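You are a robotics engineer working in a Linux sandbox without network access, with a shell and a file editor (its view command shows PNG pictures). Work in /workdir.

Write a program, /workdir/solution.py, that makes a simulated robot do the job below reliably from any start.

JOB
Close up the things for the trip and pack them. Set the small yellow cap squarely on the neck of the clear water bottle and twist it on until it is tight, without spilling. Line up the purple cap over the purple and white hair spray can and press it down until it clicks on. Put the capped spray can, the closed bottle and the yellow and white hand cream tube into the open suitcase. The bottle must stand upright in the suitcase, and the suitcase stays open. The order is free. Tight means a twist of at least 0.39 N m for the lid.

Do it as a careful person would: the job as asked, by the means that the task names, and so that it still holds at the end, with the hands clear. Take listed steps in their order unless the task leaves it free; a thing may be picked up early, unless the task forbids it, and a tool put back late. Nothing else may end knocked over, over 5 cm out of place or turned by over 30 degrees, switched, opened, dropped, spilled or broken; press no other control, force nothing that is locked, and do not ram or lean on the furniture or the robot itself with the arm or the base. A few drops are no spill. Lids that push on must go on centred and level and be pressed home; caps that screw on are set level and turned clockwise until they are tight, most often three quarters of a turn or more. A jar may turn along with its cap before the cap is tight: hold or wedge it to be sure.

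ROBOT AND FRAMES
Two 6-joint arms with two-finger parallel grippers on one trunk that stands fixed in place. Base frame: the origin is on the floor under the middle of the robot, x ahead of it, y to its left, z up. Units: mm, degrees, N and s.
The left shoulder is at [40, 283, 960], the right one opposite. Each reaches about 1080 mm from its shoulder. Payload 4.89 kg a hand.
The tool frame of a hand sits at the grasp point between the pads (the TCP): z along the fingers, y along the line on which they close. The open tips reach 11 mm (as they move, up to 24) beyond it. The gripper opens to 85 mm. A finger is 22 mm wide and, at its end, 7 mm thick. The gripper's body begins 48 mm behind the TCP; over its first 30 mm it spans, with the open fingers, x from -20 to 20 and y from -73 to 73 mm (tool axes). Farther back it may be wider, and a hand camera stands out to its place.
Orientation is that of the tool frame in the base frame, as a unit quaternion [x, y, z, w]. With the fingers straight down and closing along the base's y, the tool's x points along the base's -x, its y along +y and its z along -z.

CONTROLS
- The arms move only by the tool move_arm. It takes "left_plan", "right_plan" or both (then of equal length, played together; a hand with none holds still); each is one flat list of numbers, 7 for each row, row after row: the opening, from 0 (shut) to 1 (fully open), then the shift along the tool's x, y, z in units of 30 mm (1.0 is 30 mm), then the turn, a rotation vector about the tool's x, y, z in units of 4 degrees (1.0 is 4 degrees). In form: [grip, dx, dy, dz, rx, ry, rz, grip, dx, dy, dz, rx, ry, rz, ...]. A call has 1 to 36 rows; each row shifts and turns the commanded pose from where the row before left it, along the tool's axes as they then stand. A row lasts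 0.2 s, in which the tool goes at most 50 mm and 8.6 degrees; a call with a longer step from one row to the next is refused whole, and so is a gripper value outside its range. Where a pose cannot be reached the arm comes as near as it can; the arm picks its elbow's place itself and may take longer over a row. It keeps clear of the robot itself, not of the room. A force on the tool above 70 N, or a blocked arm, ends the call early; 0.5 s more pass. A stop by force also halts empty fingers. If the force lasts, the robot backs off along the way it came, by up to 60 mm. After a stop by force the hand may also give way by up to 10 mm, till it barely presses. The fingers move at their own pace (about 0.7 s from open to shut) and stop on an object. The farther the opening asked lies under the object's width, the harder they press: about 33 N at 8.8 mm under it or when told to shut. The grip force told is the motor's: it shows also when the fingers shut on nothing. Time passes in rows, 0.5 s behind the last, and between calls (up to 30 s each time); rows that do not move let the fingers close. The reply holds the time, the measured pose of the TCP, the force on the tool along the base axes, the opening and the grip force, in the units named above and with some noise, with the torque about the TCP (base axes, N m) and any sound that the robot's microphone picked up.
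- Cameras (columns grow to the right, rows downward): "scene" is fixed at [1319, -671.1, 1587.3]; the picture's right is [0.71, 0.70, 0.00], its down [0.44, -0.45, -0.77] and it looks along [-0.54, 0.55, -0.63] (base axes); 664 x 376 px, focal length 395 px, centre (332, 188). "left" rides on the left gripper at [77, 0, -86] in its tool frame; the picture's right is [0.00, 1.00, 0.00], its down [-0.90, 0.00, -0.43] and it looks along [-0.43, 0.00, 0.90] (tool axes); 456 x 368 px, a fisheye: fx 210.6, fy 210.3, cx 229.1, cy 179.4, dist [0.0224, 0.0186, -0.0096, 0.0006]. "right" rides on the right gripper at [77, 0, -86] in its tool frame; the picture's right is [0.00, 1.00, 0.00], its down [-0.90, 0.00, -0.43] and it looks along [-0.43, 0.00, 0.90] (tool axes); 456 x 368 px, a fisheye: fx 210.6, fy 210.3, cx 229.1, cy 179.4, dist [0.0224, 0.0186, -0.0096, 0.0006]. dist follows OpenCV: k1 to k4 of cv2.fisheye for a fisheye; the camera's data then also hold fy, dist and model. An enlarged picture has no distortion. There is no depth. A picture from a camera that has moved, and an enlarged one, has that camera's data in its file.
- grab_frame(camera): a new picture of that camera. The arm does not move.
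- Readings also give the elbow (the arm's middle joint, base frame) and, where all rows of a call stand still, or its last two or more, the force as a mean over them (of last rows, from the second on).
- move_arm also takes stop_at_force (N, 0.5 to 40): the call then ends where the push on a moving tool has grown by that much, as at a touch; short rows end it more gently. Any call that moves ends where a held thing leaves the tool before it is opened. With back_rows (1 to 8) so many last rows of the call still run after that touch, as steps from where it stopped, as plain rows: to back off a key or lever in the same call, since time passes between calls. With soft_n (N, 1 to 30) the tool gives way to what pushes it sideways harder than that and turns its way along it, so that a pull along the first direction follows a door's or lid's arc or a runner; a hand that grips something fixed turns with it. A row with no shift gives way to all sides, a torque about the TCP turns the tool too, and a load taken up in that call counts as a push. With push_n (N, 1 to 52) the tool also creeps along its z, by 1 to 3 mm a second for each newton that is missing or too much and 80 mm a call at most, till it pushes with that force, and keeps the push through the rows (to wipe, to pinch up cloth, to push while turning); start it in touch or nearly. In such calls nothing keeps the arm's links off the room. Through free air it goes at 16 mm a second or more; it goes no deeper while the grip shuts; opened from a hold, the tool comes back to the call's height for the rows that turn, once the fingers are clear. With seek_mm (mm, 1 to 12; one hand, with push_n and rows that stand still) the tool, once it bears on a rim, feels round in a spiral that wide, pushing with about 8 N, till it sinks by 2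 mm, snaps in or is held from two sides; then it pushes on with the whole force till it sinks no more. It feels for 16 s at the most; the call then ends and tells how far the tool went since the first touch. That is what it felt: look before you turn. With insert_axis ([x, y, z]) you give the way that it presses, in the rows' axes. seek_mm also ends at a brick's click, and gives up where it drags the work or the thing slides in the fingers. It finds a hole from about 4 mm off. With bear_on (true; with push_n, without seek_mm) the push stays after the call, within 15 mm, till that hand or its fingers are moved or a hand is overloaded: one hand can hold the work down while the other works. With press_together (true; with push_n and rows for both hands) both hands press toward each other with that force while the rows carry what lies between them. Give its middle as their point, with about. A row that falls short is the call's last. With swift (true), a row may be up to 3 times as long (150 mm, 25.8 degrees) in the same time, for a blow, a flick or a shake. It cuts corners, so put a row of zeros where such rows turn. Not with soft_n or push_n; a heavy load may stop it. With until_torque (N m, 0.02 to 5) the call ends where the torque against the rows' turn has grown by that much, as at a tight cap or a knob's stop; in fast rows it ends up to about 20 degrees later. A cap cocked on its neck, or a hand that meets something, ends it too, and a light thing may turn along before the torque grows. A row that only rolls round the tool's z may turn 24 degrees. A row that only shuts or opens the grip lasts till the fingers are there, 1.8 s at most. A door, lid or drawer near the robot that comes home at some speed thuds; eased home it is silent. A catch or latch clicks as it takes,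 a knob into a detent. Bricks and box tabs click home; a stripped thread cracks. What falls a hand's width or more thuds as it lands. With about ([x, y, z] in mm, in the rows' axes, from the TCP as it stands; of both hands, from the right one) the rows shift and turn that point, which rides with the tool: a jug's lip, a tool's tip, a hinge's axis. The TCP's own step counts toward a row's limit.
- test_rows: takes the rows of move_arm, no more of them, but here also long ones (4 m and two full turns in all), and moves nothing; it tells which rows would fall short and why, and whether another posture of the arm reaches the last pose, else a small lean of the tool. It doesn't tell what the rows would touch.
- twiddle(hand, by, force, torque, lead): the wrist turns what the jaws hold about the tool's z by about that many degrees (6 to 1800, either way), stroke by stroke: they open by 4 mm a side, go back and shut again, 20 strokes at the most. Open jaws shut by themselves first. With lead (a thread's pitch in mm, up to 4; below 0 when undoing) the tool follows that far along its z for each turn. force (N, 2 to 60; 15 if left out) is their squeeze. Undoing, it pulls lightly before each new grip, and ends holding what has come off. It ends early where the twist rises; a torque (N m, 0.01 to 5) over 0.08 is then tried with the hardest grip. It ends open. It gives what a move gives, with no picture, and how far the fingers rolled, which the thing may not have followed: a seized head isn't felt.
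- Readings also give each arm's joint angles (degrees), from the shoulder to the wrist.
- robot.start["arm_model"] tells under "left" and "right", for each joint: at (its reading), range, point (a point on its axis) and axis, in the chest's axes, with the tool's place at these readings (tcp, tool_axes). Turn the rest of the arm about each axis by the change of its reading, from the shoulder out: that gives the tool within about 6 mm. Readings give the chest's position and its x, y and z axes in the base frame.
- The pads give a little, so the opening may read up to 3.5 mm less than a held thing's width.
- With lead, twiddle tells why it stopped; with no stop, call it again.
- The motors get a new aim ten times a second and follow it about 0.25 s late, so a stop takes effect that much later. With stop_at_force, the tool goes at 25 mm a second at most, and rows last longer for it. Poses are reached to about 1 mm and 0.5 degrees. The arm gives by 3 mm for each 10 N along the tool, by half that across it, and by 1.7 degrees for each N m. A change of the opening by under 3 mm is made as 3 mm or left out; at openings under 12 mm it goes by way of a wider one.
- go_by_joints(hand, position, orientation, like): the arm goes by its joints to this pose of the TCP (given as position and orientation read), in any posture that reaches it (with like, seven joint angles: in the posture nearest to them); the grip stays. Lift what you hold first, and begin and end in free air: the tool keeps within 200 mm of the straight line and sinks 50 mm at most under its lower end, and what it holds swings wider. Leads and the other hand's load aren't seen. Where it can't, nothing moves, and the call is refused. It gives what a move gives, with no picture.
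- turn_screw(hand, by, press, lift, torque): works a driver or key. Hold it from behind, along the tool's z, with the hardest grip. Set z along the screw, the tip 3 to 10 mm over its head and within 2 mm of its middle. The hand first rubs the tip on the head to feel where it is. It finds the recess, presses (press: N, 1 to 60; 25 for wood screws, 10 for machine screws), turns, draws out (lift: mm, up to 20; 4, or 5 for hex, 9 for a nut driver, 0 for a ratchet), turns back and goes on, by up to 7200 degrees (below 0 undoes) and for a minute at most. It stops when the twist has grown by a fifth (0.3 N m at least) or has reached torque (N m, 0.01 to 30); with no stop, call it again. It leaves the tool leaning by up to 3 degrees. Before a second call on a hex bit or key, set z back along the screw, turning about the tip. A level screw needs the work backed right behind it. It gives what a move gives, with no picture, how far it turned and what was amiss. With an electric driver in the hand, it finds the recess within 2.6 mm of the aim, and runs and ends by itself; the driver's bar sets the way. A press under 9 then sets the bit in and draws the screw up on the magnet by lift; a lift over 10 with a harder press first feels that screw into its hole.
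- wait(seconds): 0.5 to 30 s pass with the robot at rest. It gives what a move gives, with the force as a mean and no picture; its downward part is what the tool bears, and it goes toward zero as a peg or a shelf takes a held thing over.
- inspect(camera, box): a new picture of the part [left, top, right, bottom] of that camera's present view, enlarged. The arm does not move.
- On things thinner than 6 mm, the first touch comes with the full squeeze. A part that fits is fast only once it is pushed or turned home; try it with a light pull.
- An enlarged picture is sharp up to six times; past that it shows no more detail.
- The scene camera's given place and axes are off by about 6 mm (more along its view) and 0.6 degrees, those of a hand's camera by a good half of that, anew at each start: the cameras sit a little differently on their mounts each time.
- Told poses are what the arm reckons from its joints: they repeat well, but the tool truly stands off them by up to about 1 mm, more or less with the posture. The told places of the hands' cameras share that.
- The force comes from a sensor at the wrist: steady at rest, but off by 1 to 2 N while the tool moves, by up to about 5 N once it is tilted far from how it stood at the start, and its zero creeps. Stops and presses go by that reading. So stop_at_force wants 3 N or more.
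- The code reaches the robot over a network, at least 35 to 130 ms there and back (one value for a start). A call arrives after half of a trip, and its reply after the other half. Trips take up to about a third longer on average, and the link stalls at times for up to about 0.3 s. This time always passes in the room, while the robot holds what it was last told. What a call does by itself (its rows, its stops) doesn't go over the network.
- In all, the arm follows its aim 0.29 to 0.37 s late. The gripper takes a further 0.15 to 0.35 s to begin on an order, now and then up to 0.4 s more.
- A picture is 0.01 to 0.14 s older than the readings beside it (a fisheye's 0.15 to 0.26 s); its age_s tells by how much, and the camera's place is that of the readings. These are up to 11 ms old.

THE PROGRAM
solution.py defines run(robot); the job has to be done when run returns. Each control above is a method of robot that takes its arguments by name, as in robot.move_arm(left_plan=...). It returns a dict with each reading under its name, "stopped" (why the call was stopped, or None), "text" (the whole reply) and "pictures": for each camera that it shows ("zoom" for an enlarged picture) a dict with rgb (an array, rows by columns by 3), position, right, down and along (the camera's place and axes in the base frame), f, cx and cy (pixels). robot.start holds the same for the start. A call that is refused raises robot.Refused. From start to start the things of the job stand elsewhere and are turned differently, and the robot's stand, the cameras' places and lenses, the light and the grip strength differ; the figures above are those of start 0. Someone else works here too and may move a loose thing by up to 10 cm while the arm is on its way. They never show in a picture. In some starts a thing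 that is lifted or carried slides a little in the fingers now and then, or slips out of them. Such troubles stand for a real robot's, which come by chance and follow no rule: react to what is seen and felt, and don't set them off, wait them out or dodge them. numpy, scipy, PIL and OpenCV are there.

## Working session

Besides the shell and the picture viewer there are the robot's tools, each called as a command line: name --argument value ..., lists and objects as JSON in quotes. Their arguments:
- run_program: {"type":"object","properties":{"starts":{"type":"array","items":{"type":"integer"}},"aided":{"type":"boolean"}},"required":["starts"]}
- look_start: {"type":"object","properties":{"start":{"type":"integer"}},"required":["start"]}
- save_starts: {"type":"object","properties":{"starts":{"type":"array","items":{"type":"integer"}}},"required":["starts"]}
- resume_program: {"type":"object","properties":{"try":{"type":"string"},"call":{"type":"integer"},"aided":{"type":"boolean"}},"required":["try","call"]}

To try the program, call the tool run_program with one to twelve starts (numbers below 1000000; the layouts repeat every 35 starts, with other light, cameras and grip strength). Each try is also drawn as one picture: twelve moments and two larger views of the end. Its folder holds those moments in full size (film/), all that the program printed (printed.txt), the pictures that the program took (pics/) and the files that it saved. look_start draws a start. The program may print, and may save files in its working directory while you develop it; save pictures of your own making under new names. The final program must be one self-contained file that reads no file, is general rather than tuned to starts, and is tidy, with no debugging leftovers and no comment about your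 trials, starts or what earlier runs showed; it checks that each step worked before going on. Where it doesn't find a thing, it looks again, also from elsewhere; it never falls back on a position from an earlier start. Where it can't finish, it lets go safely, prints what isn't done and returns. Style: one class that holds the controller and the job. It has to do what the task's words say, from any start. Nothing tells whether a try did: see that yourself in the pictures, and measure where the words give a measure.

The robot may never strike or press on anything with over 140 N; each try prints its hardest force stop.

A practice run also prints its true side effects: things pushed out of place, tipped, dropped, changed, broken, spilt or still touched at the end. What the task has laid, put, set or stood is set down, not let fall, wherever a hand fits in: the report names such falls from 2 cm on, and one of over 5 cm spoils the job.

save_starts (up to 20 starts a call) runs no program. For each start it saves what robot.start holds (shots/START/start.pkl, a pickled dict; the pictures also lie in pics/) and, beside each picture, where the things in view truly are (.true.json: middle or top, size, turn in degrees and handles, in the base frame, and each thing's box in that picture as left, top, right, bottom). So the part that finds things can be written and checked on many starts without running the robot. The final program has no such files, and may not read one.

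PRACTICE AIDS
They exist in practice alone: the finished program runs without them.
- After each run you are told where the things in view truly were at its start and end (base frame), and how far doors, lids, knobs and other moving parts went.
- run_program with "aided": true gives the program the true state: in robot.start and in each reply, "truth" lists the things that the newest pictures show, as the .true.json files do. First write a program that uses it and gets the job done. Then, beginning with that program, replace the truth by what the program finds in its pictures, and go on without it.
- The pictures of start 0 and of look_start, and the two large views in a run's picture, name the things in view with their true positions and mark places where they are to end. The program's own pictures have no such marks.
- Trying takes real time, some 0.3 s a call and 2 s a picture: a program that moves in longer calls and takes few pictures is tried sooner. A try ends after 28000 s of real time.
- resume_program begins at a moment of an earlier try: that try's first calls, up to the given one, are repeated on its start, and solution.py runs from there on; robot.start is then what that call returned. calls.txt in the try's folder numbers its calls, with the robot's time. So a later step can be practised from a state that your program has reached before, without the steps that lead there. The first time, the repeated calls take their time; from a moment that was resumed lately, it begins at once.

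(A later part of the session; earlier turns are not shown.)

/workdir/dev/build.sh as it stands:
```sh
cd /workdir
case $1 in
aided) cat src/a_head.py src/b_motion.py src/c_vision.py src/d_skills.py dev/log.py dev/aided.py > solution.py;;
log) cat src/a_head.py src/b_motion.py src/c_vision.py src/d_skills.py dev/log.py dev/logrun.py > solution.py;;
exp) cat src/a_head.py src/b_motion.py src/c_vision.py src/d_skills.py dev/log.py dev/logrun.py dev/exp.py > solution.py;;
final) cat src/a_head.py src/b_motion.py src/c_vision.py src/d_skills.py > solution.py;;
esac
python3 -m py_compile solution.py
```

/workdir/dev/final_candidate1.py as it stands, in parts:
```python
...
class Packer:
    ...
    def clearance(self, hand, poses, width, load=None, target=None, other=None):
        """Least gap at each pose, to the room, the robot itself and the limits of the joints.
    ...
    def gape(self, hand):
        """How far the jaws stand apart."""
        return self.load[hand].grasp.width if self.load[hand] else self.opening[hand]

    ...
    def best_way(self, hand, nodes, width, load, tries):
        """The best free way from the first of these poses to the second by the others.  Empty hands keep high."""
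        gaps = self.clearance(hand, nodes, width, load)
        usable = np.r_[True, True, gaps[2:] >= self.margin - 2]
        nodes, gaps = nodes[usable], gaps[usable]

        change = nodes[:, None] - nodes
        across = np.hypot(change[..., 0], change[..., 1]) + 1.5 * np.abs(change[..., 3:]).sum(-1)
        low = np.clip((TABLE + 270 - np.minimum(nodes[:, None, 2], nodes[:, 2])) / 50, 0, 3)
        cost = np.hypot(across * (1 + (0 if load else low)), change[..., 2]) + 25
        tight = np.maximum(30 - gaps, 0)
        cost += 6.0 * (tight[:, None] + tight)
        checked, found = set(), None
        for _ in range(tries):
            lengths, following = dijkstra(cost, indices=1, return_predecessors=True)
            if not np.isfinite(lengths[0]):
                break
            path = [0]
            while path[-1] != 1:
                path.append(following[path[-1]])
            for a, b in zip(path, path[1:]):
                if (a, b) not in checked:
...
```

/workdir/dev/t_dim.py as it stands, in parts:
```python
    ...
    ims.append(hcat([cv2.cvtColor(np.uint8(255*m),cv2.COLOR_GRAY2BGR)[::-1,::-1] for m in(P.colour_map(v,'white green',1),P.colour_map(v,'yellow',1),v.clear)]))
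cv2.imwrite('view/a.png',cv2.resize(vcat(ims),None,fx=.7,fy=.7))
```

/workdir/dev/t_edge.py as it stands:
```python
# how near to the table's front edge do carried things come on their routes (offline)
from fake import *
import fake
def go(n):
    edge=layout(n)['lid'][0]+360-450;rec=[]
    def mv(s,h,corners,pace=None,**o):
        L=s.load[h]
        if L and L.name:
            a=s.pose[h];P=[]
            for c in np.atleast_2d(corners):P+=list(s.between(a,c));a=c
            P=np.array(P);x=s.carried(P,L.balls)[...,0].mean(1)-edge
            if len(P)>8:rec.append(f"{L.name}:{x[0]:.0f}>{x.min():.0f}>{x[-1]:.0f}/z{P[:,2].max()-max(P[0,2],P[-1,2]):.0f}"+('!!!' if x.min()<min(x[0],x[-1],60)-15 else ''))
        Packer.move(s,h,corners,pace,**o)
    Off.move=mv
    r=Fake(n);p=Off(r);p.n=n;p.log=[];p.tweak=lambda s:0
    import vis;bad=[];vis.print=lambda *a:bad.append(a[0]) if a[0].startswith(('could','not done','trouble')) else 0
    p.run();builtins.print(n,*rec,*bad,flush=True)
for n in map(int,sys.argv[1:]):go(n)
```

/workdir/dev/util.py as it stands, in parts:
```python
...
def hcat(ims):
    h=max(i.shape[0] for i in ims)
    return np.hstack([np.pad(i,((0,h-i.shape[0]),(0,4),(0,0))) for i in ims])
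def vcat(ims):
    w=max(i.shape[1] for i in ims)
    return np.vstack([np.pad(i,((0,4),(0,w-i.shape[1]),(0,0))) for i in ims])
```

```bash
cd /workdir && python3 - <<'E'
import sys;sys.path.insert(0,'dev');from sub import *
sub(B,'''        """The best free way from the first of these poses to the second by the others.  Empty hands keep high."""
''','''        """The best free way from the first of these poses to the second by the others.

        Empty hands keep high; loaded ones keep away from the table's front edge.
        """
''')
sub(B,'''        cost = np.hypot(across * (1 + (0 if load else low)), change[..., 2]) + 25
''','''        cost = np.hypot(across * (1 + (0 if load else low)), change[..., 2]) + 25
        if load and len(self.bare_table):
            brink = np.maximum(self.bare_table[:, 0].min() + 30 - nodes[:, 0], 0) / 60
            cost *= 1 + brink[:, None] + brink
''')
E
cat > /tmp/p.py <<'E'
s=open('dev/t_edge.py').read()
s=s.replace('''P=np.array(P);x=''','''P=np.array(P);gap=s.clearance(h,P,s.gape(h),L);x=''').replace('''/z{P[:,2].max()-max(P[0,2],P[-1,2]):.0f}"''','''/g{gap.min():.0f}"''')
open('dev/t_edge.py','w').write(s)
E
python3 /tmp/p.py; grep -h "  case" runs/035_start*/log.txt | head -3 | cut -c1-100; time (echo 4 19 25 26 34 1 8 17 23 21 | OMP_NUM_THREADS=1 OPENBLAS_NUM_THREADS=1 xargs -P 2 -n 1 python3 dev/t_edge.py 2>&1 | sort -n | cut -c1-200)
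```

```text
  case [ 999.3 -295.7  780. ] -0.2 bare 0 shift [array([0., 0., 0.]), array([0., 0., 0.])]
  case [ 994.8 -297.9  780. ] -1.1 bare 204 shift [array([-1.6, -1.5,  0.3]), array([-0.8, -1.1,  5.
  case [ 996.7 -298.6  780. ] -1.7 bare 204 shift [array([-1.6, -1.5,  0.3]), array([-0.8, -1.1,  5.
1 tube:157>157>370/g17 cap:110>110>120/g23 can:92>92>401/g20 lid:90>90>104/g37 lid:104>44>44/g31 bottle:71>71>450/g19
4 tube:38>38>318/g13 cap:76>76>250/g23 can:222>222>344/g18 lid:48>20>20/g27 bottle:31>31>406/g11
8 cap:110>57>57/g20 can:33>33>353/g23 tube:82>82>370/g17 lid:54>54>133/g27 bottle:159>159>369/g29
17 tube:40>40>351/g26 cap:132>79>79/g21 can:52>52>418/g33 lid:90>7>7/g32 bottle:35>35>450/g32
19 tube:44>44>440/g23 lid:90>61>61/g20 bottle:88>88>374/g21 cap:110>110>243/g13 can:216>216>368/g25
21 tube:105>105>366/g28 cap:110>110>187/g23 can:159>159>450/g16 lid:90>90>98/g31 lid:98>69>69/g23 bottle:96>96>500/g40
23 tube:248>248>376/g20 cap:110>110>175/g23 can:147>147>445/g11 lid:90>5>5/g32 bottle:33>33>500/g22
25 cap:110>90>90/g23 can:62>62>353/g21 tube:257>222>222/g76 tube:222>15>439/g10!!! lid:54>54>135/g26 bottle:162>162>369/g29
26 tube:150>150>413/g29 cap:110>110>138/g18 can:111>111>438/g30 lid:90>90>106/g17 bottle:131>131>409/g21
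34 tube:136>136>138/g65 tube:138>138>375/g21 cap:110>110>220/g14 can:194>194>358/g12 lid:90>90>110/g21 bottle:138>138>364/g12
real	1m36.443s
user	2m43.818s
sys	0m1.279s
```

```bash
cd /workdir && for w in 1e9 150; do sed -i -E "s#(nodes\[:, 0\], 0\)) / [0-9e]+#\1 / $w#" src/b_motion.py; echo "== $w"; echo 4 19 25 26 34 23 21 | OMP_NUM_THREADS=1 OPENBLAS_NUM_THREADS=1 xargs -P 2 -n 1 python3 dev/t_edge.py 2>&1 | sort -n | cut -c1-200; done; grep -n brink src/b_motion.py
```

```text
== 1e9
4 tube:38>38>318/g13 cap:76>76>250/g23 can:222>222>344/g14 lid:48>-20>20/g24!!! bottle:31>31>406/g12
19 tube:44>44>440/g26 lid:90>21>61/g19!!! bottle:88>88>374/g21 cap:110>110>243/g13 can:216>216>368/g25
21 tube:105>83>366/g15 cap:110>110>187/g21 can:159>159>450/g17 lid:90>90>98/g31 lid:98>59>69/g26 bottle:96>96>500/g29
23 tube:248>248>376/g20 cap:110>110>175/g23 can:147>147>445/g12 lid:90>5>5/g27 bottle:33>33>500/g25
25 cap:110>90>90/g23 can:62>62>353/g21 tube:257>222>222/g76 tube:222>6>439/g14!!! lid:54>54>135/g26 bottle:162>162>369/g29
26 tube:150>150>413/g29 cap:110>110>138/g18 can:111>111>438/g30 lid:90>22>106/g17!!! bottle:131>131>409/g21
34 tube:136>136>138/g65 tube:138>89>375/g21 cap:110>36>220/g14!!! can:194>194>358/g12 lid:90>90>110/g21 bottle:138>138>364/g12
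== 150
4 tube:38>38>318/g13 cap:76>76>250/g23 can:222>222>344/g14 lid:48>20>20/g16 bottle:31>31>406/g12
19 tube:44>44>440/g23 lid:90>61>61/g20 bottle:88>88>374/g21 cap:110>110>243/g13 can:216>216>368/g25
21 tube:105>105>366/g28 cap:110>110>187/g23 can:159>159>450/g16 lid:90>90>98/g31 lid:98>69>69/g23 bottle:96>96>500/g40
23 tube:248>248>376/g20 cap:110>110>175/g23 can:147>147>445/g12 lid:90>5>5/g32 bottle:33>33>500/g32
25 cap:110>90>90/g23 can:62>62>353/g21 tube:257>222>222/g76 tube:222>14>439/g14!!! lid:54>54>135/g26 bottle:162>162>369/g29
26 tube:150>150>413/g29 cap:110>110>138/g18 can:111>111>438/g30 lid:90>90>106/g17 bottle:131>131>409/g21
34 tube:136>136>138/g65 tube:138>138>375/g21 cap:110>110>220/g14 can:194>194>358/g12 lid:90>90>110/g21 bottle:138>138>364/g12
280:            brink = np.maximum(self.bare_table[:, 0].min() + 30 - nodes[:, 0], 0) / 150
281:            cost *= 1 + brink[:, None] + brink
```

```bash
cd /workdir && bash dev/build.sh final && cp solution.py dev/final_candidate2.py && awk 'length>120{print FILENAME": "FNR": "length}' solution.py; tail -5 solution.py
```

```text
        print("not done: " + ", ".join(undone) if undone else "the job is done")


def run(robot):
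    Packer(robot).run()
```

run_program --starts '[312,313,314,315,316,317,318,319,320,321,322,323]'

```text
start 312: the program ran to its end; ended at 426 s after 198 calls; force stops 0; side effects: none; picture: runs/039_start312/film.png
truly, at the start (base frame, mm): water bottle middle [719.0, -73.0, 886.0], turned 24.0 degrees; hair spray can middle [774.0, 170.0, 857.0], turned 110.0 degrees; weekend case top [1000.0, -200.0, 786.0], turned 0.0 degrees; hand cream tube middle [572.0, 85.0, 850.0], turned 87.0 degrees; right hasp middle [794.0, -360.0, 873.0], turned to 100.0 degrees (shut 0.0, open 100.0); lid middle [640.0, -230.0, 786.0], turned 0.0 degrees; wash bag middle [700.0, -480.0, 822.0]; left hasp middle [794.0, -40.0, 873.0], turned to 100.0 degrees (shut 0.0, open 100.0)
truly, at the end (base frame, mm): water bottle middle [925.0, -345.0, 892.0], turned -14.0 degrees; hair spray can middle [994.0, -186.0, 863.0], turned 158.0 degrees; weekend case top [1000.0, -200.0, 786.0], turned 0.0 degrees; hand cream tube middle [995.0, -80.0, 856.0], turned 148.0 degrees; wash bag middle [700.0, -480.0, 822.0]; right hasp middle [794.0, -360.0, 873.0], turned to 100.0 degrees (shut 0.0, open 100.0)
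truly, parts that move: right hasp turns from 0 (shut) to 100 (open) degrees: 100 at the start, 100 to 100 on the way, 100 at the end; left hasp turns from 0 (shut) to 100 (open) degrees: 100 at the start, 100 to 100 on the way, 100 at the end; hair spray button slides from 0 (shut) to 3 (open) mm: -0 at the start, -0 to -0 on the way, -0 at the end; iron heat dial turns from 0 (shut) to 270 (open) degrees: 0 at the start, 0 to 0 on the way, 0 at the end; case lid turns from 0 (shut) to 102 (open) degrees: 102 at the start, 102 to 102 on the way, 102 at the end; right table drawer slides from 0 (shut) to 340 (open) mm: -0 at the start, -0 to -0 on the way, -0 at the end; water mister trigger turns from 0 (shut) to 20 (open) degrees: -0 at the start, -0 to -0 on the way, -0 at the end; desk fan vanes turns from 0 (shut) to 180 (open) degrees: 0 at the start, 0 to 0 on the way, 0 at the end
next: pack the tube
next: put the cap on the can
next: pack the can
next: move the bottle to a better place
next: screw the lid on the bottle
the lid is tight with a twist of 0.56 N m
next: pack the bottle
the job is done

start 313: the program ran to its end; ended at 471 s after 215 calls; force stops 0; side effects: none; picture: runs/039_start313/film.png
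truly, at the start (base frame, mm): water bottle middle [786.0, -82.0, 886.0], turned -94.0 degrees; hair spray can middle [717.0, 71.0, 857.0], turned -2.0 degrees; weekend case top [1050.0, -250.0, 786.0], turned 0.0 degrees; hand cream tube middle [765.0, 357.0, 850.0], turned 153.0 degrees; hair spray button middle [717.0, 71.0, 931.0], slid to -0.0 (shut 0.0, open 3.0); lid middle [690.0, -280.0, 786.0], turned 0.0 degrees; lid middle [710.0, -20.0, 801.0], turned 0.0 degrees; left hasp middle [844.0, -90.0, 873.0], turned to 100.0 degrees (shut 0.0, open 100.0)
truly, at the end (base frame, mm): water bottle middle [968.0, -399.0, 892.0], turned -141.0 degrees; hair spray can middle [1011.0, -242.0, 863.0], turned 38.0 degrees; hand cream tube middle [962.0, -135.0, 856.0], turned 103.0 degrees
truly, parts that move: hair spray button slides from 0 (shut) to 3 (open) mm: -0 at the start, -0 to -0 on the way, -0 at the end; left hasp turns from 0 (shut) to 100 (open) degrees: 100 at the start, 100 to 100 on the way, 100 at the end; right hasp turns from 0 (shut) to 100 (open) degrees: 100 at the start, 100 to 100 on the way, 100 at the end; right table drawer slides from 0 (shut) to 340 (open) mm: -0 at the start, -0 to -0 on the way, -0 at the end; middle table drawer slides from 0 (shut) to 340 (open) mm: 0 at the start, 0 to 0 on the way, 0 at the end; iron heat dial turns from 0 (shut) to 270 (open) degrees: 0 at the start, 0 to 0 on the way, 0 at the end; case lid turns from 0 (shut) to 102 (open) degrees: 102 at the start, 102 to 102 on the way, 102 at the end; water mister trigger turns from 0 (shut) to 20 (open) degrees: -0 at the start, -0 to -0 on the way, -0 at the end
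next: pack the tube
next: move the cap to a better place
next: put the cap on the can
next: pack the can
next: move the bottle to a better place
next: screw the lid on the bottle
the lid is tight with a twist of 0.54 N m
next: pack the bottle
the job is done

start 314: the program ran to its end; ended at 514 s after 234 calls; force stops 0; side effects: none; picture: runs/039_start314/film.png
truly, at the start (base frame, mm): water bottle middle [834.0, -31.0, 886.0], turned -6.0 degrees; hair spray can middle [919.0, 133.0, 857.0], turned -38.0 degrees; weekend case top [1100.0, -200.0, 786.0], turned 0.0 degrees; hand cream tube middle [786.0, 298.0, 850.0], turned -156.0 degrees; lid middle [740.0, -230.0, 786.0], turned 0.0 degrees
truly, at the end (base frame, mm): water bottle middle [1009.0, -346.0, 892.0], turned -57.0 degrees; hair spray can middle [996.0, -220.0, 863.0], turned -44.0 degrees; weekend case top [1100.0, -200.0, 786.0], turned 0.0 degrees; hand cream tube middle [1009.0, -104.0, 856.0], turned -98.0 degrees
truly, parts that move: left hasp turns from 0 (shut) to 100 (open) degrees: 100 at the start, 100 to 100 on the way, 100 at the end; hair spray button slides from 0 (shut) to 3 (open) mm: -0 at the start, -0 to -0 on the way, -0 at the end; right hasp turns from 0 (shut) to 100 (open) degrees: 100 at the start, 100 to 100 on the way, 100 at the end; right table drawer slides from 0 (shut) to 340 (open) mm: -0 at the start, -0 to -0 on the way, -0 at the end; middle table drawer slides from 0 (shut) to 340 (open) mm: 0 at the start, 0 to 0 on the way, 0 at the end; iron heat dial turns from 0 (shut) to 270 (open) degrees: 0 at the start, 0 to 0 on the way, 0 at the end; case lid turns from 0 (shut) to 102 (open) degrees: 102 at the start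, 102 to 102 on the way, 102 at the end; water mister trigger turns from 0 (shut) to 20 (open) degrees: -0 at the start, -0 to -0 on the way, -0 at the end
next: move the tube to a better place
next: pack the tube
next: move the can to a better place
next: put the cap on the can
next: pack the can
next: move the bottle to a better place
next: screw the lid on the bottle
the lid is tight with a twist of 0.56 N m
next: pack the bottle
the job is done

start 315: the program ran to its end; ended at 431 s after 196 calls; force stops 0; side effects: none; picture: runs/039_start315/film.png
truly, at the start (base frame, mm): water bottle middle [717.0, -141.0, 886.0], turned 151.0 degrees; hair spray can middle [696.0, 76.0, 857.0], turned -143.0 degrees; weekend case top [1100.0, -250.0, 786.0], turned 0.0 degrees; hand cream tube middle [755.0, 448.0, 850.0], turned -97.0 degrees; hair spray button middle [696.0, 76.0, 931.0], slid to -0.0 (shut 0.0, open 3.0)
truly, at the end (base frame, mm): water bottle middle [1035.0, -401.0, 892.0], turned 133.0 degrees; hair spray can middle [1007.0, -245.0, 863.0], turned -163.0 degrees; weekend case top [1100.0, -250.0, 786.0], turned 0.0 degrees; hand cream tube middle [1025.0, -127.0, 856.0], turned -89.0 degrees
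truly, parts that move: hair spray button slides from 0 (shut) to 3 (open) mm: -0 at the start, -0 to -0 on the way, -0 at the end; left hasp turns from 0 (shut) to 100 (open) degrees: 100 at the start, 100 to 100 on the way, 100 at the end; right hasp turns from 0 (shut) to 100 (open) degrees: 100 at the start, 100 to 100 on the way, 100 at the end; right table drawer slides from 0 (shut) to 340 (open) mm: -0 at the start, -0 to -0 on the way, -0 at the end; case lid turns from 0 (shut) to 102 (open) degrees: 102 at the start, 102 to 102 on the way, 102 at the end; iron heat dial turns from 0 (shut) to 270 (open) degrees: 0 at the start, 0 to 0 on the way, 0 at the end; water mister trigger turns from 0 (shut) to 20 (open) degrees: -0 at the start, -0 to -0 on the way, -0 at the end; desk fan vanes turns from 0 (shut) to 180 (open) degrees: 0 at the start, 0 to 0 on the way, 0 at the end
next: put the cap on the can
next: pack the can
next: screw the lid on the bottle
the lid is tight with a twist of 0.54 N m
next: pack the bottle
next: move the tube to a better place
next: pack the tube
the job is done

start 316: the program ran to its end; ended at 429 s after 200 calls; force stops 0; side effects: none; picture: runs/039_start316/film.png
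truly, at the start (base frame, mm): water bottle middle [671.0, -195.0, 886.0], turned 88.0 degrees; hair spray can middle [692.0, 244.0, 857.0], turned 71.0 degrees; weekend case top [1050.0, -250.0, 786.0], turned 0.0 degrees; hand cream tube middle [757.0, 340.0, 850.0], turned -140.0 degrees; hair spray button middle [692.0, 244.0, 931.0], slid to -0.0 (shut 0.0, open 3.0); lid middle [690.0, -280.0, 786.0], turned 0.0 degrees; lid middle [710.0, -20.0, 801.0], turned 0.0 degrees
truly, at the end (base frame, mm): water bottle middle [973.0, -397.0, 892.0], turned 75.0 degrees; hair spray can middle [1023.0, -243.0, 863.0], turned 94.0 degrees; weekend case top [1050.0, -250.0, 786.0], turned 0.0 degrees; hand cream tube middle [967.0, -93.0, 856.0], turned -117.0 degrees
truly, parts that move: hair spray button slides from 0 (shut) to 3 (open) mm: -0 at the start, -0 to -0 on the way, -0 at the end; left hasp turns from 0 (shut) to 100 (open) degrees: 100 at the start, 100 to 100 on the way, 100 at the end; right hasp turns from 0 (shut) to 100 (open) degrees: 100 at the start, 100 to 100 on the way, 100 at the end; iron heat dial turns from 0 (shut) to 270 (open) degrees: 0 at the start, 0 to 0 on the way, 0 at the end; case lid turns from 0 (shut) to 102 (open) degrees: 102 at the start, 102 to 102 on the way, 102 at the end; middle table drawer slides from 0 (shut) to 340 (open) mm: 0 at the start, 0 to 0 on the way, 0 at the end; right table drawer slides from 0 (shut) to 340 (open) mm: -0 at the start, -0 to -0 on the way, -0 at the end; water mister trigger turns from 0 (shut) to 20 (open) degrees: -0 at the start, -0 to -0 on the way, -0 at the end
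next: pack the tube
next: put the cap on the can
next: pack the can
next: move the lid to a better place
next: screw the lid on the bottle
the lid is tight with a twist of 0.54 N m
next: pack the bottle
the job is done

start 317: the program ran to its end; ended at 435 s after 204 calls; force stops 0; side effects: none; picture: runs/039_start317/film.png
truly, at the start (base frame, mm): water bottle middle [772.0, -223.0, 886.0], turned -51.0 degrees; hair spray can middle [637.0, -26.0, 857.0], turned -60.0 degrees; weekend case top [1050.0, -200.0, 786.0], turned 0.0 degrees; hand cream tube middle [665.0, 378.0, 850.0], turned -69.0 degrees; hair spray button middle [637.0, -26.0, 931.0], slid to -0.0 (shut 0.0, open 3.0); right hasp middle [844.0, -360.0, 873.0], turned to 100.0 degrees (shut 0.0, open 100.0); lid middle [690.0, -230.0, 786.0], turned 0.0 degrees; wash bag middle [750.0, -480.0, 822.0]; left hasp middle [844.0, -40.0, 873.0], turned to 100.0 degrees (shut 0.0, open 100.0)
truly, at the end (base frame, mm): water bottle middle [979.0, -350.0, 892.0], turned -59.0 degrees; hair spray can middle [1060.0, -267.0, 863.0], turned -38.0 degrees; weekend case top [1050.0, -200.0, 786.0], turned 0.0 degrees; hand cream tube middle [1004.0, -172.0, 856.0], turned -27.0 degrees
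truly, parts that move: hair spray button slides from 0 (shut) to 3 (open) mm: -0 at the start, -0 to -0 on the way, -0 at the end; right hasp turns from 0 (shut) to 100 (open) degrees: 100 at the start, 100 to 100 on the way, 100 at the end; left hasp turns from 0 (shut) to 100 (open) degrees: 100 at the start, 100 to 100 on the way, 100 at the end; case lid turns from 0 (shut) to 102 (open) degrees: 102 at the start, 102 to 102 on the way, 102 at the end; iron heat dial turns from 0 (shut) to 270 (open) degrees: 0 at the start, 0 to 0 on the way, 0 at the end; water mister trigger turns from 0 (shut) to 20 (open) degrees: -0 at the start, -0 to -0 on the way, -0 at the end; right table drawer slides from 0 (shut) to 340 (open) mm: -0 at the start, -0 to -0 on the way, -0 at the end; desk fan speed dial turns from 0 (shut) to 120 (open) degrees: 0 at the start, 0 to 0 on the way, 0 at the end
next: pack the tube
next: put the cap on the can
next: pack the can
next: move the lid to a better place
next: screw the lid on the bottle
the lid is tight with a twist of 0.64 N m
next: pack the bottle
the job is done

start 318: the program ran to its end; ended at 485 s after 218 calls; force stops 0; side effects: none; picture: runs/039_start318/film.png
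truly, at the start (base frame, mm): water bottle middle [701.0, -104.0, 886.0], turned -124.0 degrees; hair spray can middle [908.0, 111.0, 857.0], turned 51.0 degrees; hand cream tube middle [744.0, 479.0, 850.0], turned -165.0 degrees
truly, at the end (base frame, mm): water bottle middle [1052.0, -404.0, 892.0], turned -145.0 degrees; hair spray can middle [999.0, -264.0, 863.0], turned 48.0 degrees; weekend case top [1100.0, -250.0, 786.0], turned 0.0 degrees; hand cream tube middle [1018.0, -158.0, 856.0], turned -92.0 degrees
truly, parts that move: left hasp turns from 0 (shut) to 100 (open) degrees: 100 at the start, 100 to 100 on the way, 100 at the end; hair spray button slides from 0 (shut) to 3 (open) mm: -0 at the start, -0 to -0 on the way, -0 at the end; right hasp turns from 0 (shut) to 100 (open) degrees: 100 at the start, 100 to 100 on the way, 100 at the end; right table drawer slides from 0 (shut) to 340 (open) mm: -0 at the start, -0 to -0 on the way, -0 at the end; water mister trigger turns from 0 (shut) to 20 (open) degrees: -0 at the start, -0 to -0 on the way, -0 at the end; case lid turns from 0 (shut) to 102 (open) degrees: 102 at the start, 102 to 102 on the way, 102 at the end; desk fan vanes turns from 0 (shut) to 180 (open) degrees: 0 at the start, 0 to 0 on the way, 0 at the end; desk fan speed dial turns from 0 (shut) to 120 (open) degrees: 0 at the start, 0 to 0 on the way, 0 at the end
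next: screw the lid on the bottle
the lid is tight with a twist of 0.59 N m
next: pack the bottle
next: move the tube to a better place
next: pack the tube
next: move the can to a better place
next: put the cap on the can
next: pack the can
the job is done

start 319: the program ran to its end; ended at 506 s after 248 calls; force stops 0; side effects: none; picture: runs/039_start319/film.png
truly, at the start (base frame, mm): water bottle middle [631.0, -147.0, 886.0], turned 178.0 degrees; hair spray can middle [822.0, 227.0, 857.0], turned -165.0 degrees; weekend case top [995.0, -280.0, 786.0], turned 179.0 degrees; hand cream tube middle [638.0, 80.0, 850.0], turned -62.0 degrees; case lid middle [756.0, -276.0, 1062.0], turned to 102.0 degrees (shut 0.0, open 102.0); hair spray button middle [822.0, 227.0, 931.0], slid to -0.0 (shut 0.0, open 3.0)
truly, at the end (base frame, mm): water bottle middle [1009.0, -464.0, 892.0], turned -149.0 degrees; hair spray can middle [938.0, -71.0, 863.0], turned 131.0 degrees; weekend case top [995.0, -280.0, 786.0], turned 179.0 degrees; hand cream tube middle [915.0, -438.0, 856.0], turned -18.0 degrees; case lid middle [756.0, -276.0, 1062.0], turned to 102.0 degrees (shut 0.0, open 102.0)
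truly, parts that move: case lid turns from 0 (shut) to 102 (open) degrees: 102 at the start, 102 to 102 on the way, 102 at the end; hair spray button slides from 0 (shut) to 3 (open) mm: -0 at the start, -0 to -0 on the way, -0 at the end; water mister trigger turns from 0 (shut) to 20 (open) degrees: -0 at the start, -0 to -0 on the way, -0 at the end; desk fan vanes turns from 0 (shut) to 180 (open) degrees: 0 at the start, 0 to 0 on the way, 0 at the end; left hasp turns from 0 (shut) to 100 (open) degrees: 100 at the start, 100 to 100 on the way, 100 at the end; desk fan speed dial turns from 0 (shut) to 120 (open) degrees: 0 at the start, 0 to 0 on the way, 0 at the end; lint roller drum turns from 0 (shut) to 360 (open) degrees: 0 at the start, 0 to 0 on the way, 0 at the end; right hasp turns from 0 (shut) to 100 (open) degrees: 100 at the start, 100 to 100 on the way, 100 at the end
next: pack the tube
cannot see the tube
next: move the cap to a better place
next: put the cap on the can
next: pack the can
next: move the lid to a better place
next: screw the lid on the bottle
the lid is tight with a twist of 0.55 N m
next: pack the bottle
the job is done

start 320: the program ran to its end; ended at 546 s after 252 calls; force stops 0; side effects: none; picture: runs/039_start320/film.png
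truly, at the start (base frame, mm): water bottle middle [732.0, -49.0, 886.0], turned 107.0 degrees; hair spray can middle [712.0, 114.0, 857.0], turned -82.0 degrees; weekend case top [1100.0, -200.0, 786.0], turned 0.0 degrees; hand cream tube middle [681.0, 323.0, 850.0], turned -156.0 degrees; hair spray button middle [712.0, 114.0, 931.0], slid to -0.0 (shut 0.0, open 3.0); lid middle [740.0, -230.0, 786.0], turned 0.0 degrees
truly, at the end (base frame, mm): water bottle middle [1029.0, -348.0, 892.0], turned 90.0 degrees; hair spray can middle [1002.0, -226.0, 863.0], turned -89.0 degrees; weekend case top [1100.0, -200.0, 786.0], turned 0.0 degrees; hand cream tube middle [1007.0, -117.0, 856.0], turned -90.0 degrees
truly, parts that move: hair spray button slides from 0 (shut) to 3 (open) mm: -0 at the start, -0 to -0 on the way, -0 at the end; left hasp turns from 0 (shut) to 100 (open) degrees: 100 at the start, 100 to 100 on the way, 100 at the end; right hasp turns from 0 (shut) to 100 (open) degrees: 100 at the start, 100 to 100 on the way, 100 at the end; right table drawer slides from 0 (shut) to 340 (open) mm: -0 at the start, -0 to -0 on the way, -0 at the end; middle table drawer slides from 0 (shut) to 340 (open) mm: 0 at the start, 0 to 0 on the way, 0 at the end; iron heat dial turns from 0 (shut) to 270 (open) degrees: 0 at the start, 0 to 0 on the way, 0 at the end; case lid turns from 0 (shut) to 102 (open) degrees: 102 at the start, 102 to 102 on the way, 102 at the end; water mister trigger turns from 0 (shut) to 20 (open) degrees: -0 at the start, -0 to -0 on the way, -0 at the end
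next: pack the tube
could not pack the tube: the right arm stopped: stopped in row 16 (right hand): the held thing left the tool; the commanded pose is now the measured one
next: move the tube to a better place
next: pack the tube
next: move the cap to a better place
next: put the cap on the can
next: pack the can
next: screw the lid on the bottle
the lid is tight with a twist of 0.54 N m
next: pack the bottle
the job is done

start 321: the program ran to its end; ended at 640 s after 301 calls; force stops 0; side effects: none; picture: runs/039_start321/film.png
truly, at the start (base frame, mm): water bottle middle [777.0, -208.0, 886.0], turned -79.0 degrees; hair spray can middle [686.0, 102.0, 857.0], turned -114.0 degrees; weekend case top [1050.0, -250.0, 786.0], turned 0.0 degrees; hand cream tube middle [630.0, 421.0, 850.0], turned -170.0 degrees; hair spray button middle [686.0, 102.0, 931.0], slid to -0.0 (shut 0.0, open 3.0); lid middle [690.0, -280.0, 786.0], turned 0.0 degrees; right hasp middle [844.0, -410.0, 873.0], turned to 100.0 degrees (shut 0.0, open 100.0); lid middle [710.0, -20.0, 801.0], turned 0.0 degrees; wash bag middle [750.0, -530.0, 822.0]; left hasp middle [844.0, -90.0, 873.0], turned to 100.0 degrees (shut 0.0, open 100.0)
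truly, at the end (base frame, mm): water bottle middle [993.0, -401.0, 892.0], turned -89.0 degrees; hair spray can middle [1005.0, -263.0, 863.0], turned -85.0 degrees; weekend case top [1050.0, -250.0, 786.0], turned 0.0 degrees; hand cream tube middle [1015.0, -173.0, 856.0], turned 150.0 degrees
truly, parts that move: hair spray button slides from 0 (shut) to 3 (open) mm: -0 at the start, -0 to -0 on the way, -0 at the end; right hasp turns from 0 (shut) to 100 (open) degrees: 100 at the start, 100 to 100 on the way, 100 at the end; left hasp turns from 0 (shut) to 100 (open) degrees: 100 at the start, 100 to 100 on the way, 100 at the end; right table drawer slides from 0 (shut) to 340 (open) mm: -0 at the start, -0 to -0 on the way, -0 at the end; middle table drawer slides from 0 (shut) to 340 (open) mm: 0 at the start, 0 to 0 on the way, 0 at the end; iron heat dial turns from 0 (shut) to 270 (open) degrees: 0 at the start, 0 to 0 on the way, 0 at the end; case lid turns from 0 (shut) to 102 (open) degrees: 102 at the start, 102 to 102 on the way, 102 at the end; water mister trigger turns from 0 (shut) to 20 (open) degrees: -0 at the start, -0 to -0 on the way, -0 at the end
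next: pack the tube
next: put the cap on the can
next: pack the can
next: move the bottle to a better place
next: screw the lid on the bottle
could not screw the lid on the bottle: the right arm stopped: stopped in row 11 (right hand): the held thing left the tool; the commanded pose is now the measured one
next: screw the lid on the bottle
could not screw the lid on the bottle: the lid lies the other way up
next: move the lid to a better place
next: move the lid to a better place
next: screw the lid on the bottle
the lid is tight with a twist of 0.62 N m
next: pack the bottle
the job is done

start 322: the program ran to its end; ended at 402 s after 179 calls; force stops 0; side effects: none; picture: runs/039_start322/film.png
truly, at the start (base frame, mm): water bottle middle [650.0, -138.0, 886.0], turned -123.0 degrees; hair spray can middle [838.0, 205.0, 857.0], turned 48.0 degrees; weekend case top [1038.0, -189.0, 786.0], turned 4.0 degrees; hand cream tube middle [666.0, 296.0, 850.0], turned 7.0 degrees; hair spray button middle [838.0, 205.0, 931.0], slid to -0.0 (shut 0.0, open 3.0); lid middle [690.0, -230.0, 786.0], turned 0.0 degrees
truly, at the end (base frame, mm): water bottle middle [1012.0, -340.0, 892.0], turned -137.0 degrees; hair spray can middle [970.0, -57.0, 863.0], turned 110.0 degrees; weekend case top [1038.0, -189.0, 786.0], turned 4.0 degrees; hand cream tube middle [1036.0, -199.0, 856.0], turned -44.0 degrees
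truly, parts that move: hair spray button slides from 0 (shut) to 3 (open) mm: -0 at the start, -0 to -0 on the way, -0 at the end; left hasp turns from 0 (shut) to 100 (open) degrees: 100 at the start, 100 to 100 on the way, 100 at the end; right hasp turns from 0 (shut) to 100 (open) degrees: 100 at the start, 100 to 100 on the way, 100 at the end; case lid turns from 0 (shut) to 102 (open) degrees: 102 at the start, 102 to 102 on the way, 102 at the end; iron heat dial turns from 0 (shut) to 270 (open) degrees: 0 at the start, 0 to 0 on the way, 0 at the end; water mister trigger turns from 0 (shut) to 20 (open) degrees: -0 at the start, -0 to -0 on the way, -0 at the end; middle table drawer slides from 0 (shut) to 340 (open) mm: 0 at the start, 0 to 0 on the way, 0 at the end; right table drawer slides from 0 (shut) to 340 (open) mm: -0 at the start, -0 to -0 on the way, -0 at the end
next: pack the tube
next: put the cap on the can
next: pack the can
next: screw the lid on the bottle
the lid is tight with a twist of 0.55 N m
next: pack the bottle
the job is done

start 323: the program ran to its end; ended at 505 s after 215 calls; force stops 0; side effects: none; picture: runs/039_start323/film.png
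truly, at the start (base frame, mm): water bottle middle [809.0, -286.0, 886.0], turned 72.0 degrees; hair spray can middle [683.0, -80.0, 857.0], turned 40.0 degrees; weekend case top [1100.0, -250.0, 786.0], turned 0.0 degrees; hand cream tube middle [781.0, 441.0, 850.0], turned -98.0 degrees; hair spray button middle [683.0, -80.0, 931.0], slid to -0.0 (shut 0.0, open 3.0)
truly, at the end (base frame, mm): water bottle middle [1044.0, -212.0, 892.0], turned 72.0 degrees; hair spray can middle [998.0, -293.0, 863.0], turned 52.0 degrees; weekend case top [1100.0, -250.0, 786.0], turned 0.0 degrees; hand cream tube middle [1016.0, -407.0, 856.0], turned -81.0 degrees
truly, parts that move: hair spray button slides from 0 (shut) to 3 (open) mm: -0 at the start, -0 to -0 on the way, -0 at the end; left hasp turns from 0 (shut) to 100 (open) degrees: 100 at the start, 100 to 100 on the way, 100 at the end; right hasp turns from 0 (shut) to 100 (open) degrees: 100 at the start, 100 to 100 on the way, 100 at the end; right table drawer slides from 0 (shut) to 340 (open) mm: -0 at the start, -0 to -0 on the way, -0 at the end; case lid turns from 0 (shut) to 102 (open) degrees: 102 at the start, 102 to 102 on the way, 102 at the end; water mister trigger turns from 0 (shut) to 20 (open) degrees: -0 at the start, -0 to -0 on the way, -0 at the end; middle table drawer slides from 0 (shut) to 340 (open) mm: 0 at the start, 0 to 0 on the way, 0 at the end; desk fan speed dial turns from 0 (shut) to 120 (open) degrees: 0 at the start, 0 to 0 on the way, 0 at the end
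next: put the cap on the can
next: pack the can
next: move the tube to a better place
next: pack the tube
next: move the bottle to a better place
next: screw the lid on the bottle
the lid is tight with a twist of 0.55 N m
next: pack the bottle
the job is done
```

```bash
cd /workdir && cmp solution.py dev/final_candidate2.py && cmp solution.py runs/039_start323/solution.py && echo same; cat > dev/ends.py <<'E'
# montage of the last film frame of each try, cut round the suitcase's things
import sys,glob,cv2,numpy as np
sys.path.insert(0,'dev');from util import hcat,vcat
ims=[]
for d in sorted(glob.glob(f'runs/{sys.argv[1]}_start*')):
    im=cv2.imread(sorted(glob.glob(d+'/film/*.png'))[-1]);h,w=im.shape[:2]
    im=cv2.resize(im,(500,round(500*h/w)),interpolation=cv2.INTER_AREA)
    cv2.putText(im,d[9:],(4,16),0,0.55,(0,255,0),2);ims.append(im)
cv2.imwrite('view/a.png',vcat([hcat(ims[i:i+3]) for i in range(0,len(ims),3)]))
E
python3 dev/ends.py 039
```

```text
same
```

View /workdir/view/a.png

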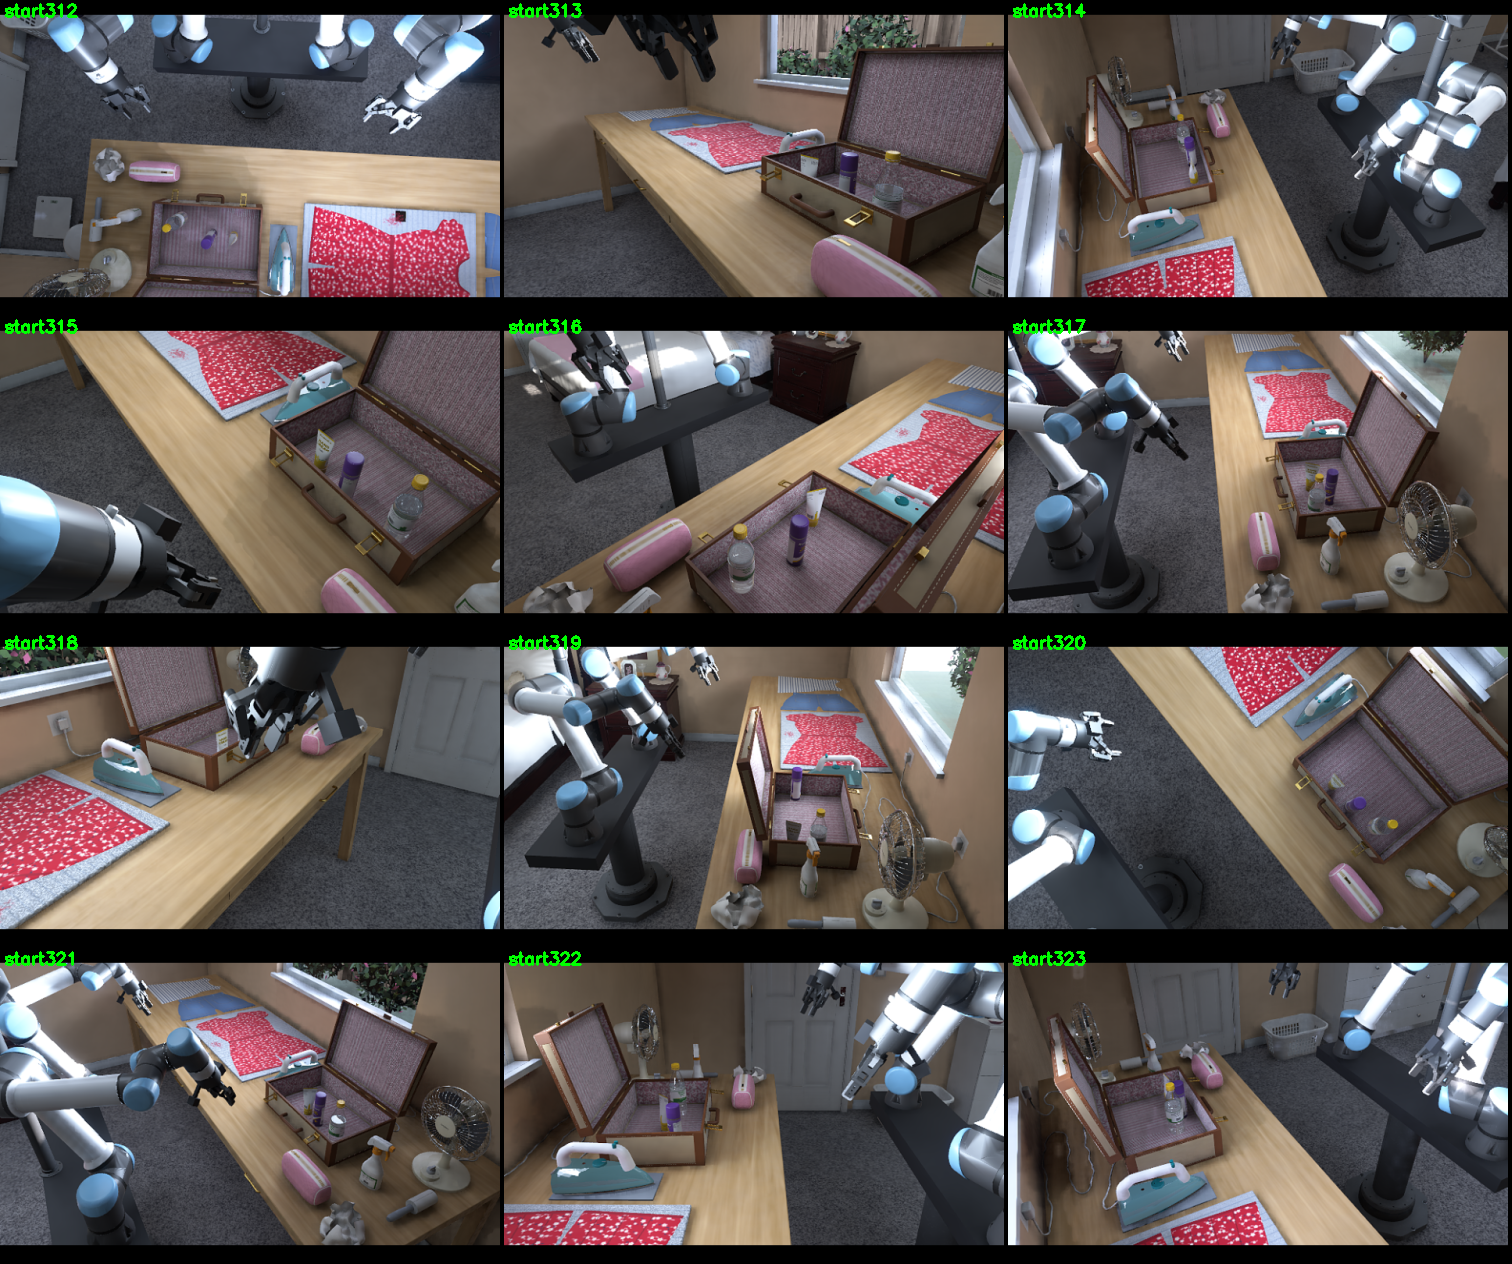

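```bash
cd /workdir && python3 - <<'E'
import sys,glob,cv2
sys.path.insert(0,'dev');from util import hcat,vcat
ims=[]
for n in(318,314):
    fs=sorted(glob.glob(f'runs/039_start{n}/pics/*zoom*.png'))[-2:]
    for f in fs:
        im=cv2.resize(cv2.imread(f)[::-1,::-1].copy(),(300,300),interpolation=cv2.INTER_AREA);cv2.putText(im,str(n),(4,16),0,0.55,(0,255,0),2);ims.append(im)
cv2.imwrite('view/a.png',hcat(ims))
E
```

```text
(no output)
```

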